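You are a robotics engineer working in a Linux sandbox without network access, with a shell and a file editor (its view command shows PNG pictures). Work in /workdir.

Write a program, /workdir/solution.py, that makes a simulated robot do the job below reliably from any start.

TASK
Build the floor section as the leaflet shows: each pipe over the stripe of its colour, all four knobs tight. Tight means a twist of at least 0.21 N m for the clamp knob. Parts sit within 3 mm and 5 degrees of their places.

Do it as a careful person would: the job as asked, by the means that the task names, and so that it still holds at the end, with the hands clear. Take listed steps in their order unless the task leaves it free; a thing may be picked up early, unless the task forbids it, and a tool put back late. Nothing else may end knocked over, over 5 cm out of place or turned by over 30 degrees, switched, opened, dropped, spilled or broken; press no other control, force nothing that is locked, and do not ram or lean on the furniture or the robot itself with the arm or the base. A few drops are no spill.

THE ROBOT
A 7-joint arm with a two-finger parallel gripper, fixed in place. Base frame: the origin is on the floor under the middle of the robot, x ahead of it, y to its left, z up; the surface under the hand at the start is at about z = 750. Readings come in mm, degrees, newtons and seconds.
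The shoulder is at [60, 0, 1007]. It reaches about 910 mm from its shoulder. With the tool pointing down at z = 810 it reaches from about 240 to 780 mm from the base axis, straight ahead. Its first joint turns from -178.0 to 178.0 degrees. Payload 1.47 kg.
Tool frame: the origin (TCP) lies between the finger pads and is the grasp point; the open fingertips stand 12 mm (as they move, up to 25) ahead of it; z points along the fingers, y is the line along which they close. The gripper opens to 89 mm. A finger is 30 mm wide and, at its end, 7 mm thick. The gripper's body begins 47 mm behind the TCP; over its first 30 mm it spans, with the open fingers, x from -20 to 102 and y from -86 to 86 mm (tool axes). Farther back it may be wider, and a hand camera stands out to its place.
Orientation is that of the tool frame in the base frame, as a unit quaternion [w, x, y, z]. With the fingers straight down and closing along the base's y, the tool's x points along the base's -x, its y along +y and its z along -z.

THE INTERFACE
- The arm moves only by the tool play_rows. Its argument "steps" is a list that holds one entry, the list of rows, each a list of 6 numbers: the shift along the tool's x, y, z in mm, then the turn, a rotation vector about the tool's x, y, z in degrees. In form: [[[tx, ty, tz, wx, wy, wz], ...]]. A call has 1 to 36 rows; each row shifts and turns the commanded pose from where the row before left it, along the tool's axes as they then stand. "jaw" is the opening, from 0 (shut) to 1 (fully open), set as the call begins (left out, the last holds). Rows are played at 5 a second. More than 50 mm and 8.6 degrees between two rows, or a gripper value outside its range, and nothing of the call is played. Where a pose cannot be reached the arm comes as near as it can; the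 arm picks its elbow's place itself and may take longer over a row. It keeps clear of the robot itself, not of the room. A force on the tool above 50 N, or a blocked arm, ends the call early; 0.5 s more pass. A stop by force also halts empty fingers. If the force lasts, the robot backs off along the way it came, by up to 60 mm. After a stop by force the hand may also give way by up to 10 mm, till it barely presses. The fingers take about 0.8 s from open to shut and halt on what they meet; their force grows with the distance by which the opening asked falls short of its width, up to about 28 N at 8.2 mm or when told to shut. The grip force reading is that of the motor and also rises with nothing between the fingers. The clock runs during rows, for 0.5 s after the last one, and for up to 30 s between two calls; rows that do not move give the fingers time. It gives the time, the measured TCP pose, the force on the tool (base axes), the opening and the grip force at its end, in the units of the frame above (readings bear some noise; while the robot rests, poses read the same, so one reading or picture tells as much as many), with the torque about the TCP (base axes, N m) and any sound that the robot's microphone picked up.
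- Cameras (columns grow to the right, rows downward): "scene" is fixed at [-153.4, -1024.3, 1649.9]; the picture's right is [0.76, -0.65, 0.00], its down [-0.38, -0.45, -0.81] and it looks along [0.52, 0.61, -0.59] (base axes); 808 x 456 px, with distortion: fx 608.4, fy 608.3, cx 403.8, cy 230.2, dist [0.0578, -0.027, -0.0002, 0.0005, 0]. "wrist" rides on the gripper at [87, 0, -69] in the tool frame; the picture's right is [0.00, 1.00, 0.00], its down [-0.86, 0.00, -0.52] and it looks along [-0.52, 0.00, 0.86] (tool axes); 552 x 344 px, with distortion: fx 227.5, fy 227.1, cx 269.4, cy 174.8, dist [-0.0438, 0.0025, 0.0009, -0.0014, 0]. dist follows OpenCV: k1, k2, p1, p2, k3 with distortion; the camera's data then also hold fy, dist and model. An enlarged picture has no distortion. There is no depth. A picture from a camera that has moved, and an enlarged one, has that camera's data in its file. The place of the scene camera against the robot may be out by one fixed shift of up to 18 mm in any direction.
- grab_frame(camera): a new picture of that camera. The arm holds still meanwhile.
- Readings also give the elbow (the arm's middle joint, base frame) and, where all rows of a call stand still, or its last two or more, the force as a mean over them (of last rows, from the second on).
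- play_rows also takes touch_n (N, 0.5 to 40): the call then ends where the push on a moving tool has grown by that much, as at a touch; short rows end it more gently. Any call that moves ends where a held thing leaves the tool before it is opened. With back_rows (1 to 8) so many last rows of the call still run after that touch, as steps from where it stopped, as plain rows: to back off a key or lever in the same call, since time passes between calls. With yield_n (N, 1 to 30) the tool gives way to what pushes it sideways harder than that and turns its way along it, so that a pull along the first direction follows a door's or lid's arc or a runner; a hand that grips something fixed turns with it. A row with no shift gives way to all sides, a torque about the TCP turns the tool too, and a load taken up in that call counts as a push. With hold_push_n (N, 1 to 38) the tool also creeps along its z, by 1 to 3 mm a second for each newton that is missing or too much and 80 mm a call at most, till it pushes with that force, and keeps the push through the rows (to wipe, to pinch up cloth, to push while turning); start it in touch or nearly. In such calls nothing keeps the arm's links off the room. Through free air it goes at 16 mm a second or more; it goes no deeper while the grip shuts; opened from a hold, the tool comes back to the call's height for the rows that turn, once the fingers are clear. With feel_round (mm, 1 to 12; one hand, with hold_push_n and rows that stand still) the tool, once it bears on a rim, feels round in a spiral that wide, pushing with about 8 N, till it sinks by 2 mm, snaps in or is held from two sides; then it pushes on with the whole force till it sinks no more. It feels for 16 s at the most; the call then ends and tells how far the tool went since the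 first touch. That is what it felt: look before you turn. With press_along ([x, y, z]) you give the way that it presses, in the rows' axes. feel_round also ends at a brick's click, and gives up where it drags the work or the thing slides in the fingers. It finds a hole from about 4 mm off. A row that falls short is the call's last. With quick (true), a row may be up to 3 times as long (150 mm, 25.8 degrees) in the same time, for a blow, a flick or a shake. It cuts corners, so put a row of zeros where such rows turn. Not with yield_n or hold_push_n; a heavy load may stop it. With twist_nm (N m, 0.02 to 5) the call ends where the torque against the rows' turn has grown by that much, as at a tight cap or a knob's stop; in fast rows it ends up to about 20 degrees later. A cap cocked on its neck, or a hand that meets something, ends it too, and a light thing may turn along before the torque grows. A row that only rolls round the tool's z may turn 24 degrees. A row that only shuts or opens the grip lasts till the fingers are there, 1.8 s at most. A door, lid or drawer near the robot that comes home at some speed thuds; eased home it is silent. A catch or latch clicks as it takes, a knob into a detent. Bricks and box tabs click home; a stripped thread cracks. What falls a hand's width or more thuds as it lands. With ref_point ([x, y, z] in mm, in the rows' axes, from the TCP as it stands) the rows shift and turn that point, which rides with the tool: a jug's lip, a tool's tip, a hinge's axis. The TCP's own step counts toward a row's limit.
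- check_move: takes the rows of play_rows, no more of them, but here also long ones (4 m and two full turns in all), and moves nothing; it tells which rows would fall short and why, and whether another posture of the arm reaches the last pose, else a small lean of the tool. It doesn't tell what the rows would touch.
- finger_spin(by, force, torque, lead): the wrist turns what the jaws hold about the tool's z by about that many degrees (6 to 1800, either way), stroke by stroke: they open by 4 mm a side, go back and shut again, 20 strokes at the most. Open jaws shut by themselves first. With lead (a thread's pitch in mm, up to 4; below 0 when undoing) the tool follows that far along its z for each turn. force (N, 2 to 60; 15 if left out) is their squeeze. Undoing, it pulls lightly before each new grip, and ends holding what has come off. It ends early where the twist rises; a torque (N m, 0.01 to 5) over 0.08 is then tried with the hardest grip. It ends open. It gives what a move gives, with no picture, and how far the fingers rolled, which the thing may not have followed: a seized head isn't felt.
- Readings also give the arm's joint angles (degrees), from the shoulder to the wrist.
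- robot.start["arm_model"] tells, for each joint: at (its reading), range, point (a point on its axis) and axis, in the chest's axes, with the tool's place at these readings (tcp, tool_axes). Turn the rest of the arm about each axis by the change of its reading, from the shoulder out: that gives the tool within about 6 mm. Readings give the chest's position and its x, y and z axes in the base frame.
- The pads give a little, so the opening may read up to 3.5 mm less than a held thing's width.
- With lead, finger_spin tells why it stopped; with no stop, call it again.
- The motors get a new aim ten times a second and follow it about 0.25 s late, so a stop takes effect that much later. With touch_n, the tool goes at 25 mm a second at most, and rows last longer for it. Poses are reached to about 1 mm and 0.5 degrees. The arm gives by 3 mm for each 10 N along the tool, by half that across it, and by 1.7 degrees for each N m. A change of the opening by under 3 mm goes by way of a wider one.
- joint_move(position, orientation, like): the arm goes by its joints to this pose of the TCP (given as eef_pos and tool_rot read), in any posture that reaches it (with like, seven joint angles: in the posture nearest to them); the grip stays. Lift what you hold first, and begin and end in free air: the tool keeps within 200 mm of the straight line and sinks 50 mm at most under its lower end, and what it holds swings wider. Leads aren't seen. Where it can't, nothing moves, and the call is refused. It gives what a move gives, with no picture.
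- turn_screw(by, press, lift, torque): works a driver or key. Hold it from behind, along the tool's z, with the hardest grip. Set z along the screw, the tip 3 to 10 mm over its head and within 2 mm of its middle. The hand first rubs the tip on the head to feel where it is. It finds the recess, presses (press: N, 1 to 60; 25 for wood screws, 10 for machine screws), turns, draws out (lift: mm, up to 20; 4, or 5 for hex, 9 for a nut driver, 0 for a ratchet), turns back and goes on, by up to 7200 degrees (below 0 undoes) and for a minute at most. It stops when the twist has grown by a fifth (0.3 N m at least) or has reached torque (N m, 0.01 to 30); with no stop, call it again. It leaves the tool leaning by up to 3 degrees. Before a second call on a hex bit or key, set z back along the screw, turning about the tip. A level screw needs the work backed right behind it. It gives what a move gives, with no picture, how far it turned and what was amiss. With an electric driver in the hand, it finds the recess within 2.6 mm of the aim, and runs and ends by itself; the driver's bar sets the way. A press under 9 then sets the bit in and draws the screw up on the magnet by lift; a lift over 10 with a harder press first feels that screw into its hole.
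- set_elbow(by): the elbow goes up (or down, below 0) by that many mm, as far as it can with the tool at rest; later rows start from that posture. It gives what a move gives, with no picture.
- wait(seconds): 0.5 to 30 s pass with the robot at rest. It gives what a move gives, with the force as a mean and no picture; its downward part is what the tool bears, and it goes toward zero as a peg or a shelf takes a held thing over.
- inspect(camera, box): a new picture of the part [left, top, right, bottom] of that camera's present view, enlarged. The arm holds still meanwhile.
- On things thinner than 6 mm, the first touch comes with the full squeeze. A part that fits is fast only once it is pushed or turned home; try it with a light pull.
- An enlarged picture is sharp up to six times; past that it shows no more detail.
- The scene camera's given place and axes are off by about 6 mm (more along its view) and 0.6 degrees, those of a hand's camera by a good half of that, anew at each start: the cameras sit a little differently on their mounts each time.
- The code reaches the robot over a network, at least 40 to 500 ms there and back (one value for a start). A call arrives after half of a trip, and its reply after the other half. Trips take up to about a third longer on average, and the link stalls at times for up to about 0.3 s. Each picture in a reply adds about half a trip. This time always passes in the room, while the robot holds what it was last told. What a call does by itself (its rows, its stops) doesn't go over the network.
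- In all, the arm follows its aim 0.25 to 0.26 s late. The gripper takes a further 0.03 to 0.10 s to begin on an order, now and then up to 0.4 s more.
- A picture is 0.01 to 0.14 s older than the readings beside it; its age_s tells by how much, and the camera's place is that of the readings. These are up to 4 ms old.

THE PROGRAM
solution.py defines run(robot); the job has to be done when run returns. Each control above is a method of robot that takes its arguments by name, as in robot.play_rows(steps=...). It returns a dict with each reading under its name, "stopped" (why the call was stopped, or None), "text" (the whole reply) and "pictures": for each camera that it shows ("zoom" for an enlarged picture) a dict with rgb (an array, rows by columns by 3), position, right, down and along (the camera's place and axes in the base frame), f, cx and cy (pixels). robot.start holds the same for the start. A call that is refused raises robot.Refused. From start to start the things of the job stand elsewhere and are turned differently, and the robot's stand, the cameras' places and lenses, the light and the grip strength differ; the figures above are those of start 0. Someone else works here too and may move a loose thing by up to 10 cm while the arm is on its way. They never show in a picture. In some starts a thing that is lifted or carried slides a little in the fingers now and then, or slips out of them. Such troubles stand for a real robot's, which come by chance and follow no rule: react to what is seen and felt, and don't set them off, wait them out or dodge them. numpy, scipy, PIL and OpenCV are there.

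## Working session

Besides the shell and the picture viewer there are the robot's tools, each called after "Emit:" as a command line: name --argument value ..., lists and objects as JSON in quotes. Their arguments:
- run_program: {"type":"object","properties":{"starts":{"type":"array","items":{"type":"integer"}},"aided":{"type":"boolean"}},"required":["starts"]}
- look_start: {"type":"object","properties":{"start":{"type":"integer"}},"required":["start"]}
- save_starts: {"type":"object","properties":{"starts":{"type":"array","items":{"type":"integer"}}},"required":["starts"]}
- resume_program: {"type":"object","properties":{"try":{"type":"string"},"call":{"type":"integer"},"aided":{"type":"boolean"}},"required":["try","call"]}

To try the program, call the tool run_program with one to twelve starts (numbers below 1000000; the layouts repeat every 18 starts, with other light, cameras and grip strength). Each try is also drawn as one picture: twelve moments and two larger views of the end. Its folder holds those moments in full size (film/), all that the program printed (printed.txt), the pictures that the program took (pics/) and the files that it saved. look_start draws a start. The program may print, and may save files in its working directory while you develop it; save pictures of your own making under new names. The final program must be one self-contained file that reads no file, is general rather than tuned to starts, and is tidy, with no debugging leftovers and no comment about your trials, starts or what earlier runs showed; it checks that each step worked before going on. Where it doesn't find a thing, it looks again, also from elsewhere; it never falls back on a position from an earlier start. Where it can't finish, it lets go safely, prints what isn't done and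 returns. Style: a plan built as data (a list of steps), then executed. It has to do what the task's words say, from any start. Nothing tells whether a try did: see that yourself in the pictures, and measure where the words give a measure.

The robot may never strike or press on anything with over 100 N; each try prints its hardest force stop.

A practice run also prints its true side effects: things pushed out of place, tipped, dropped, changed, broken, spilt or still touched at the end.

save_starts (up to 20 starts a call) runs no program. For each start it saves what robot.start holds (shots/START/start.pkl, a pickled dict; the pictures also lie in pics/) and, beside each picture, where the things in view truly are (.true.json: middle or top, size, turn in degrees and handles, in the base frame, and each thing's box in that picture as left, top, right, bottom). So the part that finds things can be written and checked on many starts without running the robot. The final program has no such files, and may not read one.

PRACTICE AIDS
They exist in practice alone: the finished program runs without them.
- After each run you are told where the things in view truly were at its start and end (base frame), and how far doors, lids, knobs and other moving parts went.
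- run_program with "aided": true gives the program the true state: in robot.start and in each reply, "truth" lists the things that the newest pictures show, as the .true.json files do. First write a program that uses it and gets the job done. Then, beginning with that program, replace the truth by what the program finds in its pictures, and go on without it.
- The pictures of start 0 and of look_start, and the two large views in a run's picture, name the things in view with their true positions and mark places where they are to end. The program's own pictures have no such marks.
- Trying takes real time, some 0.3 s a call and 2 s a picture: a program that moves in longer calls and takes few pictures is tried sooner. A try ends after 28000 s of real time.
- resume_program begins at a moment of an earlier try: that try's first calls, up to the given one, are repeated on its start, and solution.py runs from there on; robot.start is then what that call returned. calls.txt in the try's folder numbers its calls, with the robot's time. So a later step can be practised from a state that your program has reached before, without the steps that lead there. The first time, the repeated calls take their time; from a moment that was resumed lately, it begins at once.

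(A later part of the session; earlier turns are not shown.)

```bash
cd /workdir && cat src/20_vision.py src/30_parts.py
```

```text
# ----------------------------------------------------------------------------- seeing

# Tints: weights on log red, green and blue, by which a part stands out from what is behind it.
LIGHT = np.array([0.4, 0.4, 0.2])
PALE = np.array([1.0, 0.0, 0.0])
GREEN = np.array([0.0, 1.0, 0.0])
WOODY = np.array([1.0, 0.0, -1.0])
RUDDY = np.array([1.0, -1.0, 0.0]) * 1.5
BLUISH = -WOODY
GAMMA = 2.0
FAINT = 0.05  # the least step in tint that counts as an edge


def sample(image, spots):
    """The image at the spots (..., n, 2); NaN outside it."""
    grid = spots.reshape(-1, spots.shape[-2], 2).astype(np.float32)
    parts = [cv2.remap(image, grid[i:i + 30000], None, cv2.INTER_LINEAR, borderValue=(np.nan,) * 4)
             for i in range(0, len(grid), 30000)]
    return np.concatenate(parts).reshape(spots.shape[:-1] + image.shape[2:])


def camera_axes(picture):
    return Rotation.from_matrix(np.c_[picture["right"], picture["down"], picture["along"]]).as_matrix()


class View:
    """An undistorted picture, with the place of its camera."""

    def __init__(self, picture, mount_error):
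        self.given = frame(picture["position"], camera_axes(picture))
        self.focal, self.centre = picture["f"], np.array([picture["cx"], picture["cy"]])
        self.image = cv2.GaussianBlur((picture["rgb"].astype(np.float32) + 12) ** GAMMA, (0, 0), 0.6)
        self.correct(mount_error)

    def correct(self, mount_error):
        self.camera = self.given @ frame(mount_error[:3], turn(mount_error[3:]))
        self.eye = self.camera[:3, 3]

    def project(self, points):
        seen = (points - self.eye) @ self.camera[:3, :3]
        return seen[..., :2] / np.maximum(seen[..., 2:], 1.0) * self.focal + self.centre

    def rays(self, spots):
        flat = (np.asarray(spots, float) - self.centre) / self.focal
        return unit(np.concatenate([flat, np.ones_like(flat[..., :1])], axis=-1) @ self.camera[:3, :3].T)

    def ground(self, spots, z):
        """Where the rays through the spots meet the level z."""
        rays = self.rays(spots)
        return self.eye + rays * (z - self.eye[2]) / np.minimum(rays[..., 2:], -0.05)

    def tinted(self, tint):
        return np.log(self.image) @ (tint / GAMMA).astype(np.float32)

    def segments(self):
        """The two ends of each straight edge."""
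        detector, found = cv2.createLineSegmentDetector(quant=1.2), [np.zeros((0, 2, 2))]
        for tint in (LIGHT, WOODY):
            image = self.tinted(tint)
            ends = detector.detect(np.nan_to_num((image - np.nanmedian(image)) * 100 + 150).clip(0, 255).astype(np.uint8))[0]
            found += [] if ends is None else [ends.reshape(-1, 2, 2)]
        ends = np.concatenate(found)
        return ends[np.linalg.norm(ends[:, 1] - ends[:, 0], axis=1) > 13]

    def scale(self, point):
        """Pixels for each mm at that point."""
        return self.focal / max((point - self.eye) @ self.camera[:3, 2], 1.0)

    def colour(self, points):
        """The log colour at the points."""
        return np.log(sample(self.image, self.project(np.atleast_2d(points)))) / GAMMA

    def brightness(self):
        return np.nanpercentile(self.tinted(LIGHT)[::4, ::4], 70)

    def shows(self, point):
        return bool(np.isfinite(self.colour(point)).all())

    def blank(self, points):
        """Ignores what lies behind the convex body with these corners."""
        mask = np.zeros(self.image.shape[:2], np.uint8)
        cv2.fillConvexPoly(mask, cv2.convexHull(np.round(self.project(points)).astype(np.int32)), 1)
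        self.image[mask > 0] = np.nan


@dataclass
class Line:
    """A path on a face of a part, which is the stronger in `tint` on the path's left.

    Where the side face beyond the path is in view, it is the stronger in `crease`.
    """
    path: np.ndarray
    tint: np.ndarray = field(default_factory=LIGHT.copy)
    crease: np.ndarray = field(default_factory=LIGHT.copy)
    normal: np.ndarray = field(default_factory=UP.copy)

    def placed(self, pose):
        return Line(apply(pose, self.path), self.tint, self.crease, pose[:3, :3] @ self.normal)

    def marks(self, spacing):
        for a, b in zip(self.path, self.path[1:]):
            count = max(1, round(length(b - a) / spacing))
            for share in (np.arange(count) + 0.5) / count:
                yield a + (b - a) * share, unit(b - a), self.normal, self.tint, self.crease


class Look:
    """How a thing shows in pictures: lines, and the silhouette of convex bodies. With `either`, any step counts."""

    def __init__(self, lines=(), bodies=(), tint=LIGHT, either=False, spacing=4.0):
        self.lines, self.bodies, self.tint, self.either, self.spacing = list(lines), bodies, tint, either, spacing
        self.marks = np.reshape([mark for line in lines for mark in line.marks(spacing)], (-1, 5, 3)).transpose(1, 0, 2)
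        self.outward = np.cross(self.marks[1], self.marks[2])

    def anywhere(self):
        """The same look, for a part in front of things of any colour."""
        look = copy.copy(self)
        look.either = True
        return look

    def edges(self, view, pose):
        """Edge points in the part's axes, their outward normals in the picture, and their tints."""
        points, ways, faces, tints, creases = self.marks
        toward = unit(apply(inverse(pose), view.eye) - points)
        facing = (toward * faces).sum(axis=1)
        tints = np.where(((toward * self.outward).sum(axis=1) > 0.12 * facing)[:, None], creases, tints)
        along = unit(view.project(apply(pose, points + ways)) - view.project(apply(pose, points)))
        found = [(points[facing > 0.2], (along[:, ::-1] * [-1, 1])[facing > 0.2], tints[facing > 0.2])]
        outlines = [self.outline(view, pose, body) for body in self.bodies]
        for points, normals, spots in outlines:
            free = np.ones(len(points), bool)
            for _, other_normals, other_spots in outlines:
                if other_spots is not spots:
                    free &= (spots @ other_normals.T - (other_spots * other_normals).sum(axis=1)).max(axis=1) > 0.5
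            found.append((points[free], normals[free], np.tile(self.tint, (free.sum(), 1))))
        return [np.concatenate(column) for column in zip(*found)]

    def outline(self, view, pose, body):
        """Points round the silhouette of a convex body, with their normals and their spots in the picture."""
        spots = view.project(apply(pose, body))
        order = cv2.convexHull(spots.astype(np.float32), returnPoints=False).ravel()
        sides = np.roll(spots[order], -1, axis=0) - spots[order]
        lengths = np.linalg.norm(sides, axis=1) / view.scale(pose[:3, 3])
        count = int(np.clip(lengths.sum() / self.spacing, 24, 160))
        reach = np.r_[0, np.cumsum(np.minimum(lengths, 0.14 * lengths.sum()))]  # so that the ends of a long thing count too
        at = np.interp((np.arange(count) + 0.5) / count * reach[-1], reach, np.arange(len(reach)))
        side, share = at.astype(int), (at % 1)[:, None]
        points = body[order[side]] * (1 - share) + body[np.roll(order, -1)[side]] * share
        return points, unit(sides[side])[:, ::-1] * [1, -1], view.project(apply(pose, points))

    def visible(self, view, pose, screens):
        points, normals, tints = self.edges(view, pose)
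        keep = ~hidden(view.eye, apply(pose, points), screens)
        return points[keep], normals[keep], tints[keep]

    def contrast(self, view, spots, normals, tints, width, profile=False):
        """The relative step in tint across each edge; along a profile, one brightness serves for all."""
        inner, outer = sample(view.image, spots - normals * width), sample(view.image, spots + normals * width)
        mean = (inner + outer) / 2
        step = (inner - outer) / (mean.mean(axis=0) if profile else mean) / GAMMA
        return np.sqrt((step ** 2).mean(axis=-1)) if self.either else (step * tints).sum(axis=-1)


def nudged(pose, twist, axes=np.eye(3), pivot=None):
    """The pose shifted along the given axes, and turned about the pivot or else about its own middle."""
    pivot = pose[:3, 3] if pivot is None else pivot
    return frame(pivot + axes @ twist[:3], turn(axes @ twist[3:])) @ shifted(pose, -pivot)


def sweep(views, look, pose, twists, width, axes=np.eye(3), screens=()):
    """How well the edges of the part fit at each of the twists of the pose, `width` mm being forgiven."""
    rotations = turns(twists[:, 3:] @ axes.T) @ pose[:3, :3]
    places = pose[:3, 3] + twists[:, :3] @ axes.T
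    total, count = np.zeros(len(twists)), np.zeros(len(twists))
    for view in views:
        points, normals, tints = look.visible(view, pose, screens)
        if len(points):
            spots = view.project(points @ rotations.transpose(0, 2, 1) + places[:, None])
            step = look.contrast(view, spots, normals, tints, max(1.2, width * view.scale(pose[:3, 3])))
            total += np.nansum(step / (np.abs(step) + 3 * FAINT), axis=1)
            count += np.isfinite(step).sum(axis=1)
    return total / np.maximum(count, max(0.6 * count.max(), 1))


def lattice(spans, steps):
    """All twists within the spans, so many steps apart."""
    ranges = [np.arange(-round(span / step), round(span / step) + 1) * step for span, step in zip(spans, steps)]
    return np.stack(np.meshgrid(*ranges, indexing="ij"), axis=-1).reshape(-1, 6).astype(float)


def trace(view, look, pose, reach, screens=()):
    """Finds the part's edges within `reach` mm of where they are expected.

    Gives the points, their normals, the spots found and whether each edge was there at all.
    """
    points, normals, tints = look.visible(view, pose, screens)
    if not len(points):
        return points, normals, normals, np.zeros(0, bool)
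    scale = view.scale(pose[:3, 3])
    reach, width = max(reach * scale, 2.0), max(1.0, 0.35 * scale)
    offsets = np.linspace(-reach, reach, 2 * min(math.ceil(2 * reach), 30) + 1)
    spots = view.project(apply(pose, points))
    step = look.contrast(view, spots + normals * offsets[:, None, None], normals, tints, width, True).T
    seen = np.isfinite(step).all(axis=1)
    step = np.nan_to_num(step)
    best = (step * (1 - 0.4 * (offsets / reach) ** 2)).argmax(axis=1)
    height = step[np.arange(len(step)), best]
    weight = np.maximum(step - 0.7 * height[:, None], 0) * (np.abs(offsets - offsets[best, None]) <= width + 0.6)
    offset = weight @ offsets / np.maximum(weight.sum(axis=1), 1e-9)
    sharp = (height > FAINT) & (np.minimum(step[:, 0], step[:, -1]) < 0.7 * height)
    sharp &= (best > 0) & (best < len(offsets) - 1)
    return points[seen], normals[seen], (spots + normals * offset[:, None])[seen], sharp[seen]


def misfit(view, pose, traced):
    points, normals, spots, sharp = traced
    return ((view.project(apply(pose, points)) - spots) * normals).sum(axis=1)[sharp]


@dataclass
class Fit:
    pose: np.ndarray
    support: float  # the share of the edges in view that were found in their places
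    count: int      # how many edge points were in view

    def merit(self):
        return (self.support - 0.5) * self.count


def settle(views, look, pose, freedom, reach=2.0, axes=np.eye(3), screens=(), pivot=None):
    """Fits the pose to the edges. `freedom` tells how far it is free along and about each axis."""
    if not views:
        return Fit(pose, 0.0, 0)
    freedom = np.asarray(freedom, float)
    free = np.flatnonzero(freedom)
    basis, first, amounts = np.diag(freedom)[:, free], pose, np.zeros(len(free))
    scales = [view.scale(pose[:3, 3]) for view in views]
    slack = [max(0.35, 0.6 / scale) * scale for scale in scales]

    def errors(trial, traces):
        moved = nudged(first, basis @ trial, axes, pivot)
        return np.concatenate([misfit(view, moved, traced) / give for view, traced, give in zip(views, traces, slack)])

    for near in (reach, (reach + 1) / 2, 1.0):
        traces = [trace(view, look, pose, near, screens) for view in views]
        for _ in range(4):
            now = errors(amounts, traces)
            slope = np.stack([(errors(amounts + 0.01 * e, traces) - now) / 0.01 for e in np.eye(len(free))], axis=1)
            weighted = slope.T / (1 + (now / near) ** 2) ** 2
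            amounts -= np.linalg.solve(weighted @ slope + 4 * np.eye(len(free)), weighted @ now + 4 * amounts)
        pose = nudged(first, basis @ amounts, axes, pivot)
    count = sum(len(traced[0]) for traced in traces)
    return Fit(pose, float((np.abs(errors(amounts, traces)) < 1.8).sum() / max(count, 1)), count)


def locate(views, look, pose, spans, steps, axes=np.eye(3), screens=(), freedom=None):
    """Searches round the pose, then fits the best place."""
    twists = lattice(spans, steps)
    width = max(step for span, step in zip(spans[:3], steps) if span) * 0.7
    scores = [sweep(views, look, pose, some, width, axes, screens) for some in np.array_split(twists, len(twists) // 4000 + 1)]
    best = twists[np.concatenate(scores).argmax()]
    return settle(views, look, nudged(pose, best, axes), spans if freedom is None else freedom,
                  max(1.5, 1.5 * width), axes, screens)



# ----------------------------------------------------------------------------- the kit

TABLE = 750.0  # roughly; the true height is felt
BASE_THICKNESS = 26.0
STUD_HEIGHT = 91.0
JOIST_ROWS = (-125.0, 0.0, 125.0)
HOLES = [(x, y) for x in JOIST_ROWS for y in (60.0, -60.0)]
BATTEN_ROWS = (68.0, -68.0)
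STUDS = [(x, y) for y in BATTEN_ROWS for x in (-60.0, 60.0)]
STRIPE_ROWS = (-18.0, 18.0)  # red, blue


def cylinder(radius, half, chamfer=0.0):
    return np.vstack([ring(r, s * z) for r, z in ((radius, half - chamfer), (radius - chamfer, half)) for s in (-1, 1)])


def knob_rim(z, inset=0.0):
    angle = np.radians(np.add.outer(np.arange(0, 360, 60), [-14, -7, 0, 7, 14]).ravel())
    radius = np.tile([15.9, 16.75, 17.0, 16.75, 15.9], 6) - inset
    return np.c_[radius * np.cos(angle), radius * np.sin(angle), 0 * angle + z]


def turned(*vectors):
    """The pose after these turns, each about the axes that the one before has left."""
    return frame(rotation=functools.reduce(np.matmul, map(turn, vectors), np.eye(3)))


def faces(lines, *poses):
    return [line.placed(pose) for pose in poses for line in lines]


def slab(x, y, z, *tints):
    return Line(rectangle(-x, x, -y, y, z), *tints)


def bores(radius, z, middles):
    return [Line(ring(radius, z, middle, 16)[::-1]) for middle in middles]


def stripes(*tints):
    return [Line(rectangle(-100, 100, y - 6, y + 6, 0), tint, tint) for y, tint in zip(STRIPE_ROWS, tints)]


AS_IT_IS, OVER = turned(), turned([180, 0, 0])
SIDES = turned([90, 0, 0]), turned([0, 0, 180], [90, 0, 0])
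ENDS = turned([0, 90, 0]), turned([0, -90, 0])
RESTS = AS_IT_IS, OVER, *SIDES, *ENDS

STRIPES = Look(stripes(RUDDY, BLUISH), spacing=3.0)
BASE = Look(stripes(-GREEN, -GREEN) + [slab(150, 95, 0, PALE)] + bores(6.2, 0, HOLES))
HOLE = Look([Line(ring(6.2, -2, count=32)[::-1])])  # in the axes of a seated dowel
LEAFLET = Look(bodies=[np.array([[x, y, z] for x, z in ((0, 0), (150, 260)) for y in (-210, 210)], float)], tint=BLUISH)

JOIST_TOP = [Line(rectangle(a, b, -18.7, 18.7, 31.5), PALE, PALE) for a, b in ((-92.4, -26.6), (-9.4, 9.4), (26.6, 92.4))]
JOIST_SIDE = Line(np.array([[x, y, 19] for x, y in [
    (-92.5, -31), (92.5, -31), (92.5, 31), (26.6, 31), (26.6, 14.5), (9.4, 14.5), (9.4, 31),
    (-9.4, 31), (-9.4, 14.5), (-26.6, 14.5), (-26.6, 31), (-92.5, 31), (-92.5, -31)]]))
JOIST_FACES = (JOIST_TOP + faces([JOIST_SIDE], *SIDES) + faces([slab(31, 18.7, 93)], *ENDS)
               + faces([slab(92.4, 18.7, 31.5)] + bores(6.2, 31.5, [(-60, 0), (60, 0)]), OVER))
GUARD_TOP = [slab(39.8, 21.6, 9.25)]
GUARD_LEGS = [Line(rectangle(x, x + 12, y, y + 2.5, 9.25)) for x in (-40, 28) for y in (-22, 19.5)]
GUARD_BODIES = [corners((-40, -22, 6.75), (40, 22, 9.25))] + [corners((x, y, -9.25), (x + 12, y + 2.5, 6.75))
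                                                              for x in (-40, 28) for y in (-22, 19.5)]
GUARD_FACES = GUARD_TOP + faces([slab(39.8, 21.6, -7.5)] + GUARD_LEGS, OVER)
BATTEN_TOP = [slab(149.7, 24.75, 9, RUDDY)] + bores(5.5, 9, [(-60, 0), (60, 0)])
BATTEN_FACES = faces(BATTEN_TOP, AS_IT_IS, OVER) + faces([slab(149.7, 8.75, 25)], *SIDES)
KNOB_BODIES = [np.vstack([knob_rim(9.6, 1.5), knob_rim(8.1), knob_rim(-1.2), knob_rim(-2.6, 1.5)]), cylinder(10, 4) - 6 * UP]
KNOB_RING = [Line(ring(6.2, 10, count=20), PALE, PALE), Line(ring(4.05, 10, count=12)[::-1], PALE, PALE)]


@dataclass(eq=False)
class Kind:
    """A kind of part. Its axes: z up as it stands in the section, x along its greatest width."""
    name: str
    size: tuple
    shade: tuple            # (tint, least, most): its colour against the table's
    look: Look              # as it stands upright
    all_round: Look = None  # as it lies any way, if that is another
    strips: tuple = ()      # its long faces: (width, their height over its middle, its turn when they face up)
    round: bool = False     # about its z
    depth: float = 12.0     # how far the fingertips reach down its sides
    offsets: tuple = (0,)   # where along it the fingers may take hold, the best first
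    entry: float = 18.0     # how far above its seat it first meets the section
    drop: float = 0.0       # how far above its seat it may be let go
    rolls: tuple = (0,)     # how far the hand may roll about its x to take it
    ends: tuple = ()        # the offsets that serve when it has fallen over, if those are others
    stopover: tuple = ()    # the turn from upright in which it is set down if one move can't right it

    def box(self, pose, margin=0.0):
        half = np.divide(self.size, 2) + margin
        return Box(pose, -half, half)

    def points(self):
        """Points on its outside."""
        half = np.divide(self.size, 2)
        return np.vstack(self.look.bodies) if self.round else shell(-half, half, 8)

    def bodies(self):
        """The convex pieces that it is made of, the main one first."""
        half = np.divide(self.size, 2)
        return GUARD_BODIES if self is GUARD else self.look.bodies or [corners(-half, half)]

    def skin(self):
        """Points spread evenly over its faces, and their normals, each as long as half the area that it stands for."""
        hulls, random, count = [ConvexHull(body) for body in self.bodies], np.random.default_rng(0), 120
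        triangles = np.concatenate([hull.points[hull.simplices] for hull in hulls])
        areas = np.linalg.norm(np.cross(triangles[:, 1] - triangles[:, 0], triangles[:, 2] - triangles[:, 0]), axis=1) / 2
        chosen = random.choice(len(areas), 30 * count, p=areas / areas.sum())
        points = (random.dirichlet([1, 1, 1], len(chosen))[..., None] * triangles[chosen]).sum(axis=1)
        normals = np.concatenate([hull.equations[:, :3] for hull in hulls])[chosen]
        order = np.lexsort([points[:, np.argmax(self.size)], np.abs(normals).argmax(axis=1)])[15::30]
        return points[order], normals[order] * areas.sum() / count / 2

    def twins(self, pose):
        """The pose, and those in which the part has much the same outline."""
        flip = frame([0, 0, np.ptp(self.bodies[0][:, 2]) + 2 * self.bodies[0][:, 2].min()]) @ OVER
        spins = [AS_IT_IS, turned([0, 0, 30])] if self is KNOB else [AS_IT_IS]
        return [pose @ side @ spin for side in ([AS_IT_IS, flip] if self in (JOIST, GUARD, KNOB) else [AS_IT_IS]) for spin in spins]

    def plain(self, pose):
        """Of the poses that are all one for this kind, the one that is nearest to upright."""
        if self in (DOWEL, BATTEN) and pose[2, 2] < 0:
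            pose = pose @ OVER
        if self in (RED_PIPE, BLUE_PIPE):
            return pose @ turned([math.degrees(math.atan2(-pose[2, 1], pose[2, 2])), 0, 0])
        if self is DOWEL or (self is KNOB and abs(pose[2, 2]) < 0.95):
            spin, step = math.degrees(math.atan2(pose[2, 1], pose[2, 0])), 60 if self is KNOB else 1e-6
            return pose @ turned([0, 0, spin - wrap(spin - 90, step) - 90])
        return pose

    def turns(self):
        """The turns after which it sits in the same way."""
        yaws = range(0, 360, 15 if self.round else 180)
        return [turned([0, 0, yaw], [flip, 0, 0]) for flip in ((0, 180) if self in (DOWEL, BATTEN) else (0,)) for yaw in yaws]


DOWEL = Kind("dowel", (10, 10, 40), (WOODY, 0.2, 1.3), Look(bodies=[cylinder(4.8, 20, 1)], tint=WOODY, spacing=2.0),
             strips=[(9.6, 0, ENDS[0])], round=True, depth=17, offsets=(11, -11), drop=7)
JOIST = Kind("joist", (186, 38, 63), (WOODY, 0.03, 0.7), Look(JOIST_TOP, tint=PALE), Look(JOIST_FACES, either=True, spacing=5.0),
             strips=[(37.4, 31.5, AS_IT_IS), (37.4, 31.5, OVER), (62, 19, SIDES[0]), (62, 19, turned([-90, 0, 0]))],
             depth=28, offsets=(0, 35, -35, 65, -65), entry=22, stopover=(0, 90, 0))
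RED_PIPE, BLUE_PIPE = (
    Kind(name, (320, 16, 16), (tint, 0.6, 9), Look(bodies=[cylinder(8, 160)[:, ::-1]], tint=tint, spacing=3.0),
         strips=[(16, 0, AS_IT_IS)], offsets=(74, -74, 48, -48, 140, -140), entry=17, rolls=(0, 12, -12, 24, -24))
    for name, tint in (("red pipe", RUDDY), ("blue pipe", BLUISH)))
GUARD = Kind("guard", (80, 44, 18.5), (WOODY, -1, 0.3), Look(GUARD_TOP, either=True, spacing=3.0),
             Look(GUARD_FACES, either=True, spacing=3.0), strips=[(43.2, 9.25, AS_IT_IS), (43.2, -7.5, OVER)],
             depth=5, offsets=(0, 20, -20), entry=17, drop=2.5, ends=(32, -32), stopover=(0, 60, 0))
BATTEN = Kind("batten", (300, 50, 18), (RUDDY, 0.2, 1.0), Look(BATTEN_TOP, tint=RUDDY, spacing=5.0),
              Look(BATTEN_FACES, either=True, spacing=5.0), strips=[(49.5, 9, AS_IT_IS), (17.5, 25, SIDES[0])],
              offsets=(0, 25, -25, 90, -90), entry=28, stopover=(55, 0, 0))
KNOB = Kind("knob", (33, 33, 20), (LIGHT, -9, -0.4), Look(KNOB_RING, KNOB_BODIES, -LIGHT, spacing=2.0),
            round=True, entry=10, drop=7.5, stopover=(90, 0, 0))
KIT = {RED_PIPE: 1, BLUE_PIPE: 1, JOIST: 3, BATTEN: 2, GUARD: 3, KNOB: 4, DOWEL: 6}

# The dowel holder and the pipe rest: their blocks, measured from the middle of their tops, and their other lines.
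FIXTURES = [([((-92, -18, -20), (92, 18, 0))], bores(5.8, 0, [(x, 0) for x in range(-75, 76, 30)])),
            ([((-102, -6, -16), (102, 6, -11))] + [((x - 8, low, -16), (x + 8, high, 0)) for x in (-110, 110)
                                                   for low, high in ((-40, -33), (-13.5, 13.5), (33, 40))], [])]


@dataclass(eq=False)
class Part:
    kind: Kind
    pose: np.ndarray
    sure: bool = True  # whether it was seen clearly

    def box(self, margin=0.0):
        return self.kind.box(self.pose, margin)

    def upright(self):
        return self.pose[2, 2] > 0.995

    def look(self):
        return self.kind.look if self.upright() else self.kind.all_round or self.kind.look

    def lies_under(self, box):
        half, rising = np.multiply(self.kind.size, 0.38), np.abs(self.pose[2, :3]).argmax()
        low, high = -half, half.copy()
        low[rising] = high[rising] = self.kind.size[rising] / 2 * np.sign(self.pose[2, rising])
        top = apply(self.pose, shell(low, high, 8))
        return min(box.distance(top + UP * rise).min() for rise in range(0, 60, 10)) < -1.5


@dataclass(eq=False)
class Step:
    """Does one thing with the part that belongs in a seat, a pose in the axes of the base's top face."""
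    action: str
    name: str
    kind: Kind = None
    seat: np.ndarray = None


def leaflet_plan():
    """The steps of the leaflet, in its order."""
    stages = [(DOWEL, [level([x, y, 2]) for x, y in HOLES]),
              (JOIST, [level([x, 0, 31.5], 90) for x in JOIST_ROWS]),
              (RED_PIPE, [level([0, STRIPE_ROWS[0], 54])]),
              (BLUE_PIPE, [level([0, STRIPE_ROWS[1], 54])]),
              (GUARD, [level([x, 0, 56], 90) for x in JOIST_ROWS]),
              (BATTEN, [level([0, y, 72]) for y in BATTEN_ROWS]),
              (KNOB, [level([x, y, 91]) for x, y in STUDS])]
    steps = [Step("fit", f"{kind.name} {number}", kind, seat) for kind, seats in stages for number, seat in enumerate(seats, 1)]
    steps += [Step("tighten", step.name, step.kind, step.seat) for step in steps if step.kind is KNOB]
    return steps + [Step("inspect", "the section")]
```

```bash
cd /workdir && cat src/33_colour.py src/35_find.py
```

```text
# ----------------------------------------------------------------------------- telling things by their colours

class Palette:
    """The colours that each material showed in the survey, as histograms over brightness and two hues."""
    SHAPE = (18, 96, 96)

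    def __init__(self, views, scene):
        things, samples, random = scene.things(), collections.defaultdict(list), np.random.default_rng(0)
        cells = np.array([(x, y, scene.floor) for x in range(100, 900, 8) for y in range(-750, 850, 8)])
        for view in views:
            for material, box in things:
                if view.shows(box.pose[:3, 3]):
                    points = apply(box.pose, random.uniform(-0.7, 0.7, (200, 3)) * box.half)
                    others = [other for _, other in things if other is not box]
                    samples[material].append(view.colour(points)[~hidden(view.eye, points, others)])
            bare = cells[np.isfinite(view.colour(cells)[:, 0])]
            bare = bare[~hidden(view.eye, bare, [Box(box.pose, -box.half - 3, box.half + 3) for _, box in things])]
            for material, chosen in (("table", scene.on_table(bare)), ("beyond", ~scene.on_table(bare))):
                samples[material] += [view.colour(bare[chosen])] if chosen.any() else []
        self.shares = collections.defaultdict(lambda: np.zeros(math.prod(self.SHAPE)))
        for material, colours in samples.items():
            colours = np.concatenate(colours)
            bins = self.bins(colours[np.isfinite(colours[:, 0])])
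            counts = np.bincount(bins, minlength=math.prod(self.SHAPE)).reshape(self.SHAPE) / max(len(bins), 1)
            self.shares[material] = (0.75 * gaussian_filter(counts, 1) + 0.25 * gaussian_filter(counts, (3, 1.6, 1.6))).ravel()

    def bins(self, colours):
        colours = np.nan_to_num(colours)
        light, hues = colours.mean(axis=-1, keepdims=True) * 5.5 - 13.5, np.arcsinh(2 * np.diff(colours)) * 25 + 54
        return np.ravel_multi_index(np.moveaxis(np.concatenate([light, hues], axis=-1).astype(int), -1, 0), self.SHAPE, mode="clip")


class Evidence:
    """What the colours in the views say for (1) or against (-1) a part of one kind, beside the things that are known."""

    def __init__(self, views, scene, kind, *without):
        self.scene, self.kind, self.things = scene, kind, scene.things(*without)
        self.points, self.faces = kind.skin
        self.maps = {view: self.mapped(view) for view in views}

    def mapped(self, view):
        """For every second pixel, its vote and how far its ray gets before it meets a known thing."""
        scene, shares, colours = self.scene, self.scene.palette.shares, np.log(view.image[::2, ::2]) / GAMMA
        bins, blank = scene.palette.bins(colours), np.isnan(colours[..., 0])
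        spots = np.stack(np.meshgrid(*(2 * np.arange(count) for count in bins.shape[::-1])), axis=-1)
        rays, ground = view.rays(spots), view.ground(spots, scene.floor)
        depth = np.linalg.norm(ground - view.eye, axis=-1) * ~blank
        known, bare, telling = np.zeros(bins.shape), ~blank, ~blank
        for material, box in self.things:
            way, radius = box.pose[:3, 3] - view.eye, length(box.half) + 4
            near = rays @ way > (math.sqrt(way @ way - radius ** 2) if length(way) > radius else -math.inf)
            outer, inner = (box.entry(view.eye, rays[near], margin) for margin in (2, -2))
            known[near] = np.maximum(known[near], np.isfinite(outer) * shares[material][bins[near]])
            depth[near] = np.minimum(depth[near], inner)
            bare[near] &= np.isinf(inner) | (material not in ("base", JOIST, BATTEN))
            telling[near] &= np.isinf(outer) | (material != "leaflet")
        known = np.maximum(known, bare * np.maximum(shares["table"][bins], ~scene.on_table(ground) * shares["beyond"][bins]))
        odds = np.log((shares[self.kind][bins] + 1e-5) / (known + 1e-4))
        votes = np.sign(odds) * np.clip((np.abs(odds) - 0.7) / 2, 0, 1) * telling
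        return np.dstack([cv2.GaussianBlur(votes, (0, 0), 0.8), depth]).astype(np.float32)

    def votes(self, view, points):
        """The votes on the points, and which of them the view shows."""
        found = sample(self.maps[view], view.project(points) / 2)
        seen = np.linalg.norm(points - view.eye, axis=-1) < found[..., 1] + 2
        return np.where(seen, found[..., 0], 0), seen

    def cover(self, views, rotations, places):
        """For each pose, the sum of the votes over the part's silhouettes, and their area."""
        points, total, area = (self.points @ rotations.transpose(0, 2, 1) + places[:, None]).astype(np.float32), 0, 0
        for view in views:
            weights = np.abs((unit(view.eye - places)[:, None] @ rotations)[:, 0] @ self.faces.T)
            votes, seen = self.votes(view, points)
            total, area = total + (weights * votes).sum(axis=1), area + (weights * seen).sum(axis=1)
        return total, area

    def fill(self, views, pose):
        """The mean vote on the part at that pose; it counts for less where little of it is seen."""
        total, area = self.cover(views, pose[None, :3, :3], pose[None, :3, 3])
        return float(np.sum(total) / (np.sum(area) + 0.1 * np.linalg.norm(self.faces, axis=1).sum()))

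    def patches(self, chart, most):
        """Clouds of points in space on which the views agree, the clearest first."""
        _, width, size = sorted(self.kind.size)
        step = 4 if size < 100 else 6
        lines = [np.arange(a, b, step) for a, b in zip([*chart.low, self.scene.floor + 3], [*chart.high, self.scene.floor + 135])]
        grid, total, count = np.stack(np.meshgrid(*lines), axis=-1).astype(np.float32), 0, 0
        for view in self.maps:
            votes, seen = self.votes(view, grid)
            total, count = total + votes, count + seen
        volume = np.maximum(total / (count + 1.5), 0) ** 2
        smooth, random = gaussian_filter(volume, width / 3 / step), np.random.default_rng(0)
        for _ in range(most):
            peak = np.unravel_index(smooth.argmax(), smooth.shape)
            if smooth[peak] < 0.01:
                return
            distance = np.linalg.norm((grid - grid[peak]) * [1, 1, 0.6], axis=-1)
            weights = volume[distance < 0.4 * size + 5] ** 2
            yield random.choice(grid[distance < 0.4 * size + 5], 3000, p=weights / weights.sum()).astype(float)
            smooth[distance < 0.6 * size + 10] = 0

    def climb(self, views, cloud):
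        """The poses that cover the most votes: many are tried through the cloud, and the best are improved step by step."""
        random, count, size = np.random.default_rng(0), len(cloud), np.array(self.kind.size)
        rests = np.array([rest[:3, :3] for rest in RESTS[:6 if size.max() < 200 else 4]])
        leans = random.normal(0, 22, (count, 3)) * [1, 1, 0] * (random.random((count, 1)) < 0.5)
        rotations = turns(leans) @ turns(random.uniform(0, 360, (count, 1)) * UP) @ random.choice(rests, count)
        places = cloud - (rotations @ random.choice(0.7 * self.points, count)[..., None])[..., 0]
        rotations, places = rotations[:, None], places[:, None]
        degrees = np.degrees(3 / np.sqrt(size @ size - size ** 2))  # that move its outside by about 1 mm
        for stride, kept in zip(np.geomspace(6 + size.max() / 30, 0.6, 25), np.geomspace(60, 8, 25).astype(int)):
            places[..., 2] -= np.minimum((rotations[..., 2, :] @ self.points.T).min(axis=-1) + places[..., 2] - self.scene.floor, 0)
            scores = self.cover(views, rotations.reshape(-1, 3, 3), places.reshape(-1, 3))[0].reshape(places.shape[:2])
            lines = np.argsort(-scores.max(axis=1))[:kept]
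            rotations, places = (values[lines, scores.argmax(axis=1)[lines]][:, None] for values in (rotations, places))
            steps = random.normal(0, stride, (kept, 720 // kept, 6)) * (random.random((kept, 720 // kept, 6)) < 0.45)
            steps[:, 0] = 0
            rotations, places = rotations @ turns(steps[..., 3:] * degrees), places + (rotations @ steps[..., :3, None])[..., 0]
        return list(map(frame, places[:, 0], rotations[:, 0]))

# ----------------------------------------------------------------------------- finding things

class Chart:
    """A grid over a part of the table, in which views are laid over one another."""

    def __init__(self, views, low, high, screens=(), step=2.0):
        self.views, self.low, self.high, self.screens, self.step = views, low, high, screens, step
        self.xy = np.stack(np.meshgrid(np.arange(low[0], high[0], step), np.arange(low[1], high[1], step)), axis=-1)

    def covers(self, pose):
        return bool((pose[:2, 3] > self.low).all() and (pose[:2, 3] < self.high).all())

    def cells(self, z):
        return np.dstack([self.xy, z + 0 * self.xy[..., 0]])

    def layers(self, z, tint):
        """For each view, how strong each cell would be in the tint if it were at the height z."""
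        cells = self.cells(z)
        for view in self.views:
            layer = sample(view.tinted(tint), view.project(cells))
            seen = np.isfinite(layer)
            seen[seen] = ~hidden(view.eye, cells[seen], self.screens)
            yield np.where(seen, layer, np.nan)

    def peaks(self, score, apart_by, least, most):
        """The highest cells, so many mm apart."""
        score, size = np.nan_to_num(score).astype(np.float32), 2 * round(apart_by / self.step) + 1
        tops = np.argwhere((score >= cv2.dilate(score, np.ones((size, size)))) & (score > least))
        return sorted(map(tuple, tops), key=lambda cell: -score[cell])[:most]

    def slopes(self, z, tint, power):
        """The direction of the edges at the height z as a complex number, the mean of all views."""
        total, count = 0, 0
        for layer in self.layers(z, tint):
            along_y, along_x = np.gradient(cv2.GaussianBlur(layer, (0, 0), 0.8))
            slope = along_x + 1j * along_y
            seen, slope = np.isfinite(slope), np.nan_to_num(slope)
            total, count = total + (slope / (np.abs(slope) + FAINT * 0.6)) ** power, count + seen
        return total / np.maximum(count, 1)

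    def matches(self, look, z, period, most):
        """The best level poses at the height z for the lines of `look`, which repeat after a turn by `period`."""
        points, tints, power = look.marks[0], look.marks[3], 2 if look.either else 1
        spots, inward = points[:, 0] + 1j * points[:, 1], -look.outward[:, 0] - 1j * look.outward[:, 1]
        margin, (rows, columns) = int(np.abs(spots).max() / self.step) + 2, self.xy.shape[:2]
        fields = [(np.pad(self.slopes(z, tint, power).astype(np.complex64), margin), (tints == tint).all(axis=1))
                  for tint in np.unique(tints, axis=0)]
        best, best_yaw = np.full((rows, columns), -1.0, np.float32), np.zeros((rows, columns))
        for yaw in np.arange(0, period, math.degrees(1.5 / margin)):
            spin, score = np.exp(1j * math.radians(yaw)), np.zeros((rows, columns), np.float32)
            for values, chosen in fields:
                for cell, normal in zip(np.round(spots[chosen] * spin / self.step), (inward[chosen] * spin) ** power):
                    x, y = int(cell.real) + margin, int(cell.imag) + margin
                    window = values[y:y + rows, x:x + columns]
                    score += window.real * np.float32(normal.real) + window.imag * np.float32(normal.imag)
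            best_yaw[score > best] = yaw
            best = np.maximum(best, score)
        return [level([*self.xy[cell], z], best_yaw[cell]) for cell in self.peaks(best / len(points), 12, 0.1, most)]

    def blobs(self, z, tint, radius):
        """The points at the heights z where a patch of about that radius stands out in the tint, the clearest first."""
        total, count = 0, 0
        for layer in self.layers(z, tint):
            seen, size = np.isfinite(layer).astype(np.float32), 0.65 * radius / self.step
            inner, outer = (cv2.GaussianBlur(np.nan_to_num(layer), (0, 0), blur) / cv2.GaussianBlur(seen, (0, 0), blur).clip(1e-3)
                            for blur in (size, 2 * size))
            total, count = total + seen * (inner - outer), count + seen
        cells = self.cells(z)
        return np.reshape([cells[cell] for cell in self.peaks(total / np.maximum(count, 1), radius, 0.012, 400)], (-1, 3))


def clarity(view, ends):
    """How clearly the view shows an edge along each of the lines; NaN where it can't tell."""
    spots = view.project(ends[:, :1] + (ends[:, 1:] - ends[:, :1]) * np.linspace(0.1, 0.9, 8)[:, None])
    normals = unit(spots[:, -1:] - spots[:, :1])[..., ::-1] * [1, -1]
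    step = Look(either=True).contrast(view, spots, normals, None, 1.5)
    seen = np.isfinite(step).sum(axis=1)
    return np.nansum(step / (step + 3 * FAINT), axis=1) / np.where(seen > 3, seen, np.nan)


def matched_edges(one, two):
    """The lines in space that would explain a straight edge in each of the two views."""
    rays = [view.rays(view.segments) for view in (one, two)]
    planes = [unit(np.cross(pair[:, 0], pair[:, 1])) for pair in rays]
    i, j = np.nonzero(np.abs(planes[0] @ planes[1].T - 0.74) < 0.25)  # neither the same plane nor opposed

    def cut(view, pairs, other, normals):
        reach = (normals @ (other.eye - view.eye))[:, None] / ((pairs * normals[:, None]).sum(axis=2) + 1e-9)
        return view.eye + pairs * reach.clip(0, 2000)[..., None]

    first, second = cut(one, rays[0][i], two, planes[1][j]), cut(two, rays[1][j], one, planes[0][i])
    way = first[:, 1:] - first[:, :1]
    shares = (((second - first[:, :1]) * way).sum(axis=2) / ((way ** 2).sum(axis=2) + 1e-9)).clip(0, 1)
    shared = (shares[:, 1] - shares[:, 0]) * np.linalg.norm(way[:, 0], axis=1)
    return (first[:, :1] + way * shares[..., None])[shared > 12]


def between_edges(ends, worth, width, size):
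    """The strips of that width and at most that size that lie between two of the lines.

    Gives, the worthiest first, the pose of each and how far along it the middle of the whole may lie.
    """
    ways, middles = unit(ends[:, 1] - ends[:, 0]), ends.mean(axis=1)
    spans = np.linalg.norm(ends[:, 1] - ends[:, 0], axis=1)
    i, j = np.nonzero(np.triu(np.abs(ways @ ways.T) > 0.99, 1))
    x = unit(ways[i] * spans[i, None] ** 2 + ways[j] * (spans[j] ** 2 * np.sign((ways[i] * ways[j]).sum(axis=1)))[:, None])
    along = ((np.concatenate([ends[i], ends[j]], axis=1) - middles[i, None]) * x[:, None]).sum(axis=2)
    across = middles[j] - middles[i] - x * along[:, 2:].mean(axis=1, keepdims=True)
    slack = size - np.ptp(along, axis=1)
    fits = (np.abs(np.linalg.norm(across, axis=1) - width) < 2.2 + width / 40) & (slack > -6)
    for k in sorted(np.flatnonzero(fits), key=lambda k: -worth[i[k]] * worth[j[k]]):
        z = unit(np.cross(x[k], across[k]))
        z = z if z[2] > 0 else -z
        middle = middles[i[k]] + across[k] / 2 + x[k] * (along[k].min() + along[k].max()) / 2
        yield frame(middle, np.c_[x[k], np.cross(z, x[k]), z]), max(slack[k], 0) / 2 + 3


def flattened(pose):
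    """The pose, turned till the steepest of its axes is vertical."""
    rising = np.abs(pose[2, :3]).argmax()
    axis = pose[:3, rising] * np.sign(pose[2, rising])
    return frame(pose[:3, 3], turn(unit(np.cross(axis, UP)) * math.degrees(math.acos(min(axis[2], 1)))) @ pose[:3, :3])


def table_like(colours):
    """The share of the colours, given against the table's, that could be the table in light or shade."""
    colours = colours[np.isfinite(colours[:, 0])]
    return np.mean((np.abs(colours @ WOODY) < 0.16) & (colours @ LIGHT > -0.65)) if len(colours) else 1.0


class Finder:
    """Finds parts in a set of views, beside what the scene already holds."""

    def __init__(self, views, scene, *without):
        self.views, self.scene, self.screens = views, scene, scene.boxes(*without)

    def near(self, point, most=4):
        """The views that show the point best: steeply and closely."""
        def merit(view):
            return view.scale(point) * unit(view.eye - point)[2] ** 4
        return sorted((view for view in self.views if view.shows(point)), key=merit, reverse=True)[:most]

    def rated(self, ends, sources):
        """The lines that could be edges of a part, and their worth: their length, as far as other views bear them out."""
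        heights = ends[..., 2] - self.scene.floor
        ends = ends[((heights > 0) & (heights < 200)).all(axis=1) & (np.abs(unit(ends[:, 1] - ends[:, 0])[:, 2]) < 0.75)]
        for view in sources:
            ends = ends[~hidden(view.eye, ends.mean(axis=1), self.screens)]
        if not len(ends):
            return ends, np.zeros(0)
        votes = np.array([np.where(hidden(view.eye, ends.mean(axis=1), self.screens), np.nan, clarity(view, ends))
                          for view in self.views if view not in sources] + [np.full(len(ends), 0.3)])
        return ends, np.nanmean(votes, axis=0) ** 2 * np.linalg.norm(ends[:, 1] - ends[:, 0], axis=1)

    def edges(self):
        """Lines in space that two views show, with their worth."""
        found = [self.rated(matched_edges(*pair), pair) for pair in itertools.combinations(self.views, 2)
                 if pair[0].shows(pair[1].ground(pair[1].centre, self.scene.floor))]
        return [np.concatenate(column) for column in zip((np.zeros((0, 2, 3)), np.zeros(0)), *found)]

    def slid(self, kind, pose, slack):
        """The fit of a part that may lie anywhere within the slack along its length."""
        spans = np.eye(6)[np.argmax(kind.size)] * slack
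        return locate(self.near(pose[:3, 3]), kind.all_round or kind.look, pose, spans, [2] * 6, pose[:3, :3], self.screens,
                      [3, 3, 3, 6, 3, 3])

    def flat_fits(self, kind, chart, strip, z):
        """Fits of the part as it would lie at the level z with that face up."""
        width, height, turn_up = strip
        size = max(kind.size)
        face = Look([slab(size / 2, width / 2, 0, kind.look.tint)], either=kind.look.either, spacing=1 + size / 40)
        poses = chart.matches(face, z + height - apply(turn_up, kind.points())[:, 2].min(), 180, 10 + 2 * KIT[kind])
        return [self.slid(kind, pose @ frame([0, 0, -height]) @ turn_up, size / 8) for pose in poses
                if clearance(pose[None, :3, 3], self.screens)[0] > 0]

    def leaning_fits(self, kind, chart):
        """Fits of the part with one of its long faces between two edges in space."""
        ends, worth = self.edges
        middles, fits = ends.mean(axis=1), []
        free = np.flatnonzero(((middles[:, :2] > chart.low) & (middles[:, :2] < chart.high)).all(axis=1)
                              & (clearance(middles, self.screens, 3) > 2))
        best = free[np.argsort(-worth[free])[:1200]]
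        for width, height, turn_up in kind.strips:
            kept = []
            for pose, slack in itertools.islice(between_edges(ends[best], worth[best], width, max(kind.size)), 1500):
                if not height:
                    pose = kind.plain(pose @ turn_up) @ inverse(turn_up)
                if len(kept) < 25 and not any(
                        (np.abs((pose[:3, :3] * other[:3, :3]).sum(axis=0)) > [0.997, 0.98, 0]).all()
                        and (np.abs(apply(inverse(other), pose[:3, 3])) < [reach, 4, 5]).all() for other, reach in kept):
                    kept.append((pose, slack))
            fits += [self.slid(kind, pose @ frame([0, 0, -height]) @ turn_up, slack) for pose, slack in kept]
        return fits

    def dowel_fits(self, chart):
        """Fits of standing dowels, at patches of their size and colour."""
        points = chart.blobs(self.scene.level_under(chart.cells(self.scene.floor)) + 20, WOODY, 5)
        points = [point for point in points[clearance(points, self.screens) > 3] if self.coloured(DOWEL, frame(point))]
        return [locate(self.near(point), DOWEL.look, frame(point), [8, 8, 0, 0, 0, 0], [1] * 6, screens=self.screens)
                for point in points[:60]]

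    def knob_fits(self, chart, z):
        """Fits of knobs at the dark discs above the level z."""
        discs = [pose for pose in chart.matches(Look([Line(ring(15.5, 0), -LIGHT)]), z + 15, 1, 60)
                 if clearance(pose[None, :3, 3], self.screens)[0] > 3 and self.coloured(KNOB, pose)]
        upright = sorted((locate(self.near(disc[:3, 3]), KNOB.look, shifted(disc, -5 * UP), [12, 12, 0, 0, 0, 15], [2, 2, 1, 1, 1, 15],
                                 screens=self.screens) for disc in discs[:20]), key=Fit.merit, reverse=True)
        return upright + [fit for best in upright[:5] for fit in self.tumbled(KNOB, best.pose[:3, 3])]

    def rough_fits(self, kind, chart):
        """Lists of fits, for the likeliest ways to rest first."""
        if kind is DOWEL:
            yield self.dowel_fits(chart)
        if kind is KNOB:
            for rise in (0, BASE_THICKNESS, 55, 85, 105):
                yield self.knob_fits(chart, self.scene.floor + rise)
        for strip, z in itertools.product(kind.strips, self.scene.levels(kind)):
            yield self.flat_fits(kind, chart, strip, z)
        if kind.strips:
            yield self.leaning_fits(kind, chart)

    def tumbled(self, kind, point):
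        """The fits of a knob at about that point, for the ways it could be turned that match best."""
        views, shifts = self.near(point), lattice([6, 6, 6, 0, 0, 0], [3] * 6)
        tried = []
        for tilt, step in ((0, 360), (25, 60), (50, 30), (90, 30), (135, 45), (180, 360)):
            for yaw, spin in itertools.product(range(0, 360, step), (0, 30)):
                pose = frame(point) @ turned([0, 0, yaw], [0, tilt, 0], [0, 0, spin])
                scores = sweep(views, kind.look, pose, shifts, 2, screens=self.screens)
                tried.append((scores.max(), nudged(pose, shifts[scores.argmax()])))
        tried.sort(key=lambda item: -item[0])
        poses = [pose for _, pose in tried[:3]] + [next(pose for _, pose in tried if pose[2, 2] * sign > 0.99) for sign in (1, -1)]
        return [settle(views, kind.look, pose, [3, 3, 3, 12, 12, 20], 3, pose[:3, :3], self.screens) for pose in poses]

    def refit(self, part, span=4.0):
        """The fit of a part that may have been shifted and turned a little on its support."""
        swing = 30 if part.kind is KNOB else min(20, math.degrees(1.5 * span / max(part.kind.size[:2])))
        if part.kind is DOWEL:
            swing = 0 if abs(part.pose[2, 2]) > 0.9 else 15
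        return locate(self.near(part.pose[:3, 3]), part.look(), part.pose, [span, span, 0, 0, 0, swing],
                      [span / 4, span / 4, 1, 1, 1, max(swing / 6, 0.3)], screens=self.screens)

    def finished(self, kind, fit):
        """The fit made exact, and level where the part lies flat on the table or the base."""
        views, look = self.near(fit.pose[:3, 3]), kind.all_round or kind.look
        for reach in (3, 2):
            fit = settle(views, look, fit.pose, [3, 3, 3, 6, 4, 4], reach, fit.pose[:3, :3], self.screens)
        pose = kind.plain(fit.pose)
        flat = flattened(pose)
        gap = apply(flat, kind.points())[:, 2].min() - self.scene.level_under(pose[:3, 3])
        if abs(gap) < 4 and np.abs(apply(flat, kind.points()) - apply(pose, kind.points())).max() < 5:
            levelled = self.refit(Part(kind, shifted(flat, -gap * UP)), 2)
            if levelled.support > fit.support - 0.1:
                return Fit(levelled.pose, max(levelled.support, fit.support), fit.count)
        return Fit(pose, fit.support, fit.count)

    def coloured(self, kind, pose):
        """Whether the views show the part's colour at the pose."""
        tint, least, most = kind.shade
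        inside = apply(pose, np.outer(np.linspace(-0.4, 0.4, 9), np.diag(kind.size)[np.argmax(kind.size)]))
        shades = np.concatenate([np.zeros(0)] + [
            (view.colour(inside) - view.brightness() - self.scene.table_colour)[~hidden(view.eye, inside, self.screens)] @ tint
            for view in self.near(pose[:3, 3])])
        shades = shades[np.isfinite(shades)]
        return len(shades) > 0 and least < np.median(shades) < most

    def possible(self, kind, pose):
        """Whether the part rests on something there, cuts into nothing and doesn't owe its edges to another thing."""
        points = apply(pose, kind.points())
        height, gap = points[:, 2].min() - self.scene.floor, clearance(points, self.screens).min()
        edges = [apply(pose, (kind.all_round or kind.look).edges(view, pose)[0]) for view in self.near(pose[:3, 3], 1)]
        return (height > -5 and gap > -12 and min(height, gap) < 14 and clearance(pose[None, :3, 3], self.screens)[0] > 0
                and all(np.mean(clearance(seen, self.screens) < 0.3) < 0.45 for seen in edges))

    def find(self, kind, chart, most):
        """Up to so many parts of that kind on the chart. Sure ones are taken at once, doubtful ones at the end."""
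        parts, fits = [], []

        def accept(least):
            for fit in sorted(fits, key=Fit.merit, reverse=True):
                if len(parts) < most and fit.support > least and fit.count > 20 and self.possible(kind, fit.pose):
                    parts.append(Part(kind, fit.pose, fit.support > 0.8 and fit.pose[2, 2] > 0.995))
                    parts[-1].fit = fit
                    self.screens = self.screens + [parts[-1].box(1)]

        for rough in self.rough_fits(kind, chart):
            rough = [fit for fit in rough if fit.support > 0.35 and self.coloured(kind, fit.pose)]
            for fit in sorted(rough, key=Fit.merit, reverse=True)[:8 + 4 * most]:
                fits.append(self.finished(kind, fit))
                fits[-1].support -= 0.1 * sum(other.kind is kind and other.box().distance(fits[-1].pose[:3, 3]) < 0
                                              for other in self.scene.refuted)
            accept(0.88)
            if len(parts) == most:
                break
        accept(0.6)
        return parts

    def fixture(self, blocks, lines, chart):
        """Boxes round the fixture that is made of these blocks, if the views show it."""
        look = Look([Line(rectangle(low[0], high[0], low[1], high[1], high[2]), RUDDY) for low, high in blocks] + lines, spacing=3.0)
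        fits = [locate(self.near(pose[:3, 3]), look, pose, [6, 6, 0, 0, 0, 2], [1.5, 1.5, 1, 1, 1, 1], screens=self.screens)
                for pose in chart.matches(look, self.scene.floor - blocks[0][0][2], 180, 8)]
        best = max(fits, key=Fit.merit, default=None)
        self.fit = best
        return [Box(best.pose, *block) for block in blocks] if best and best.support > 0.6 else []
```

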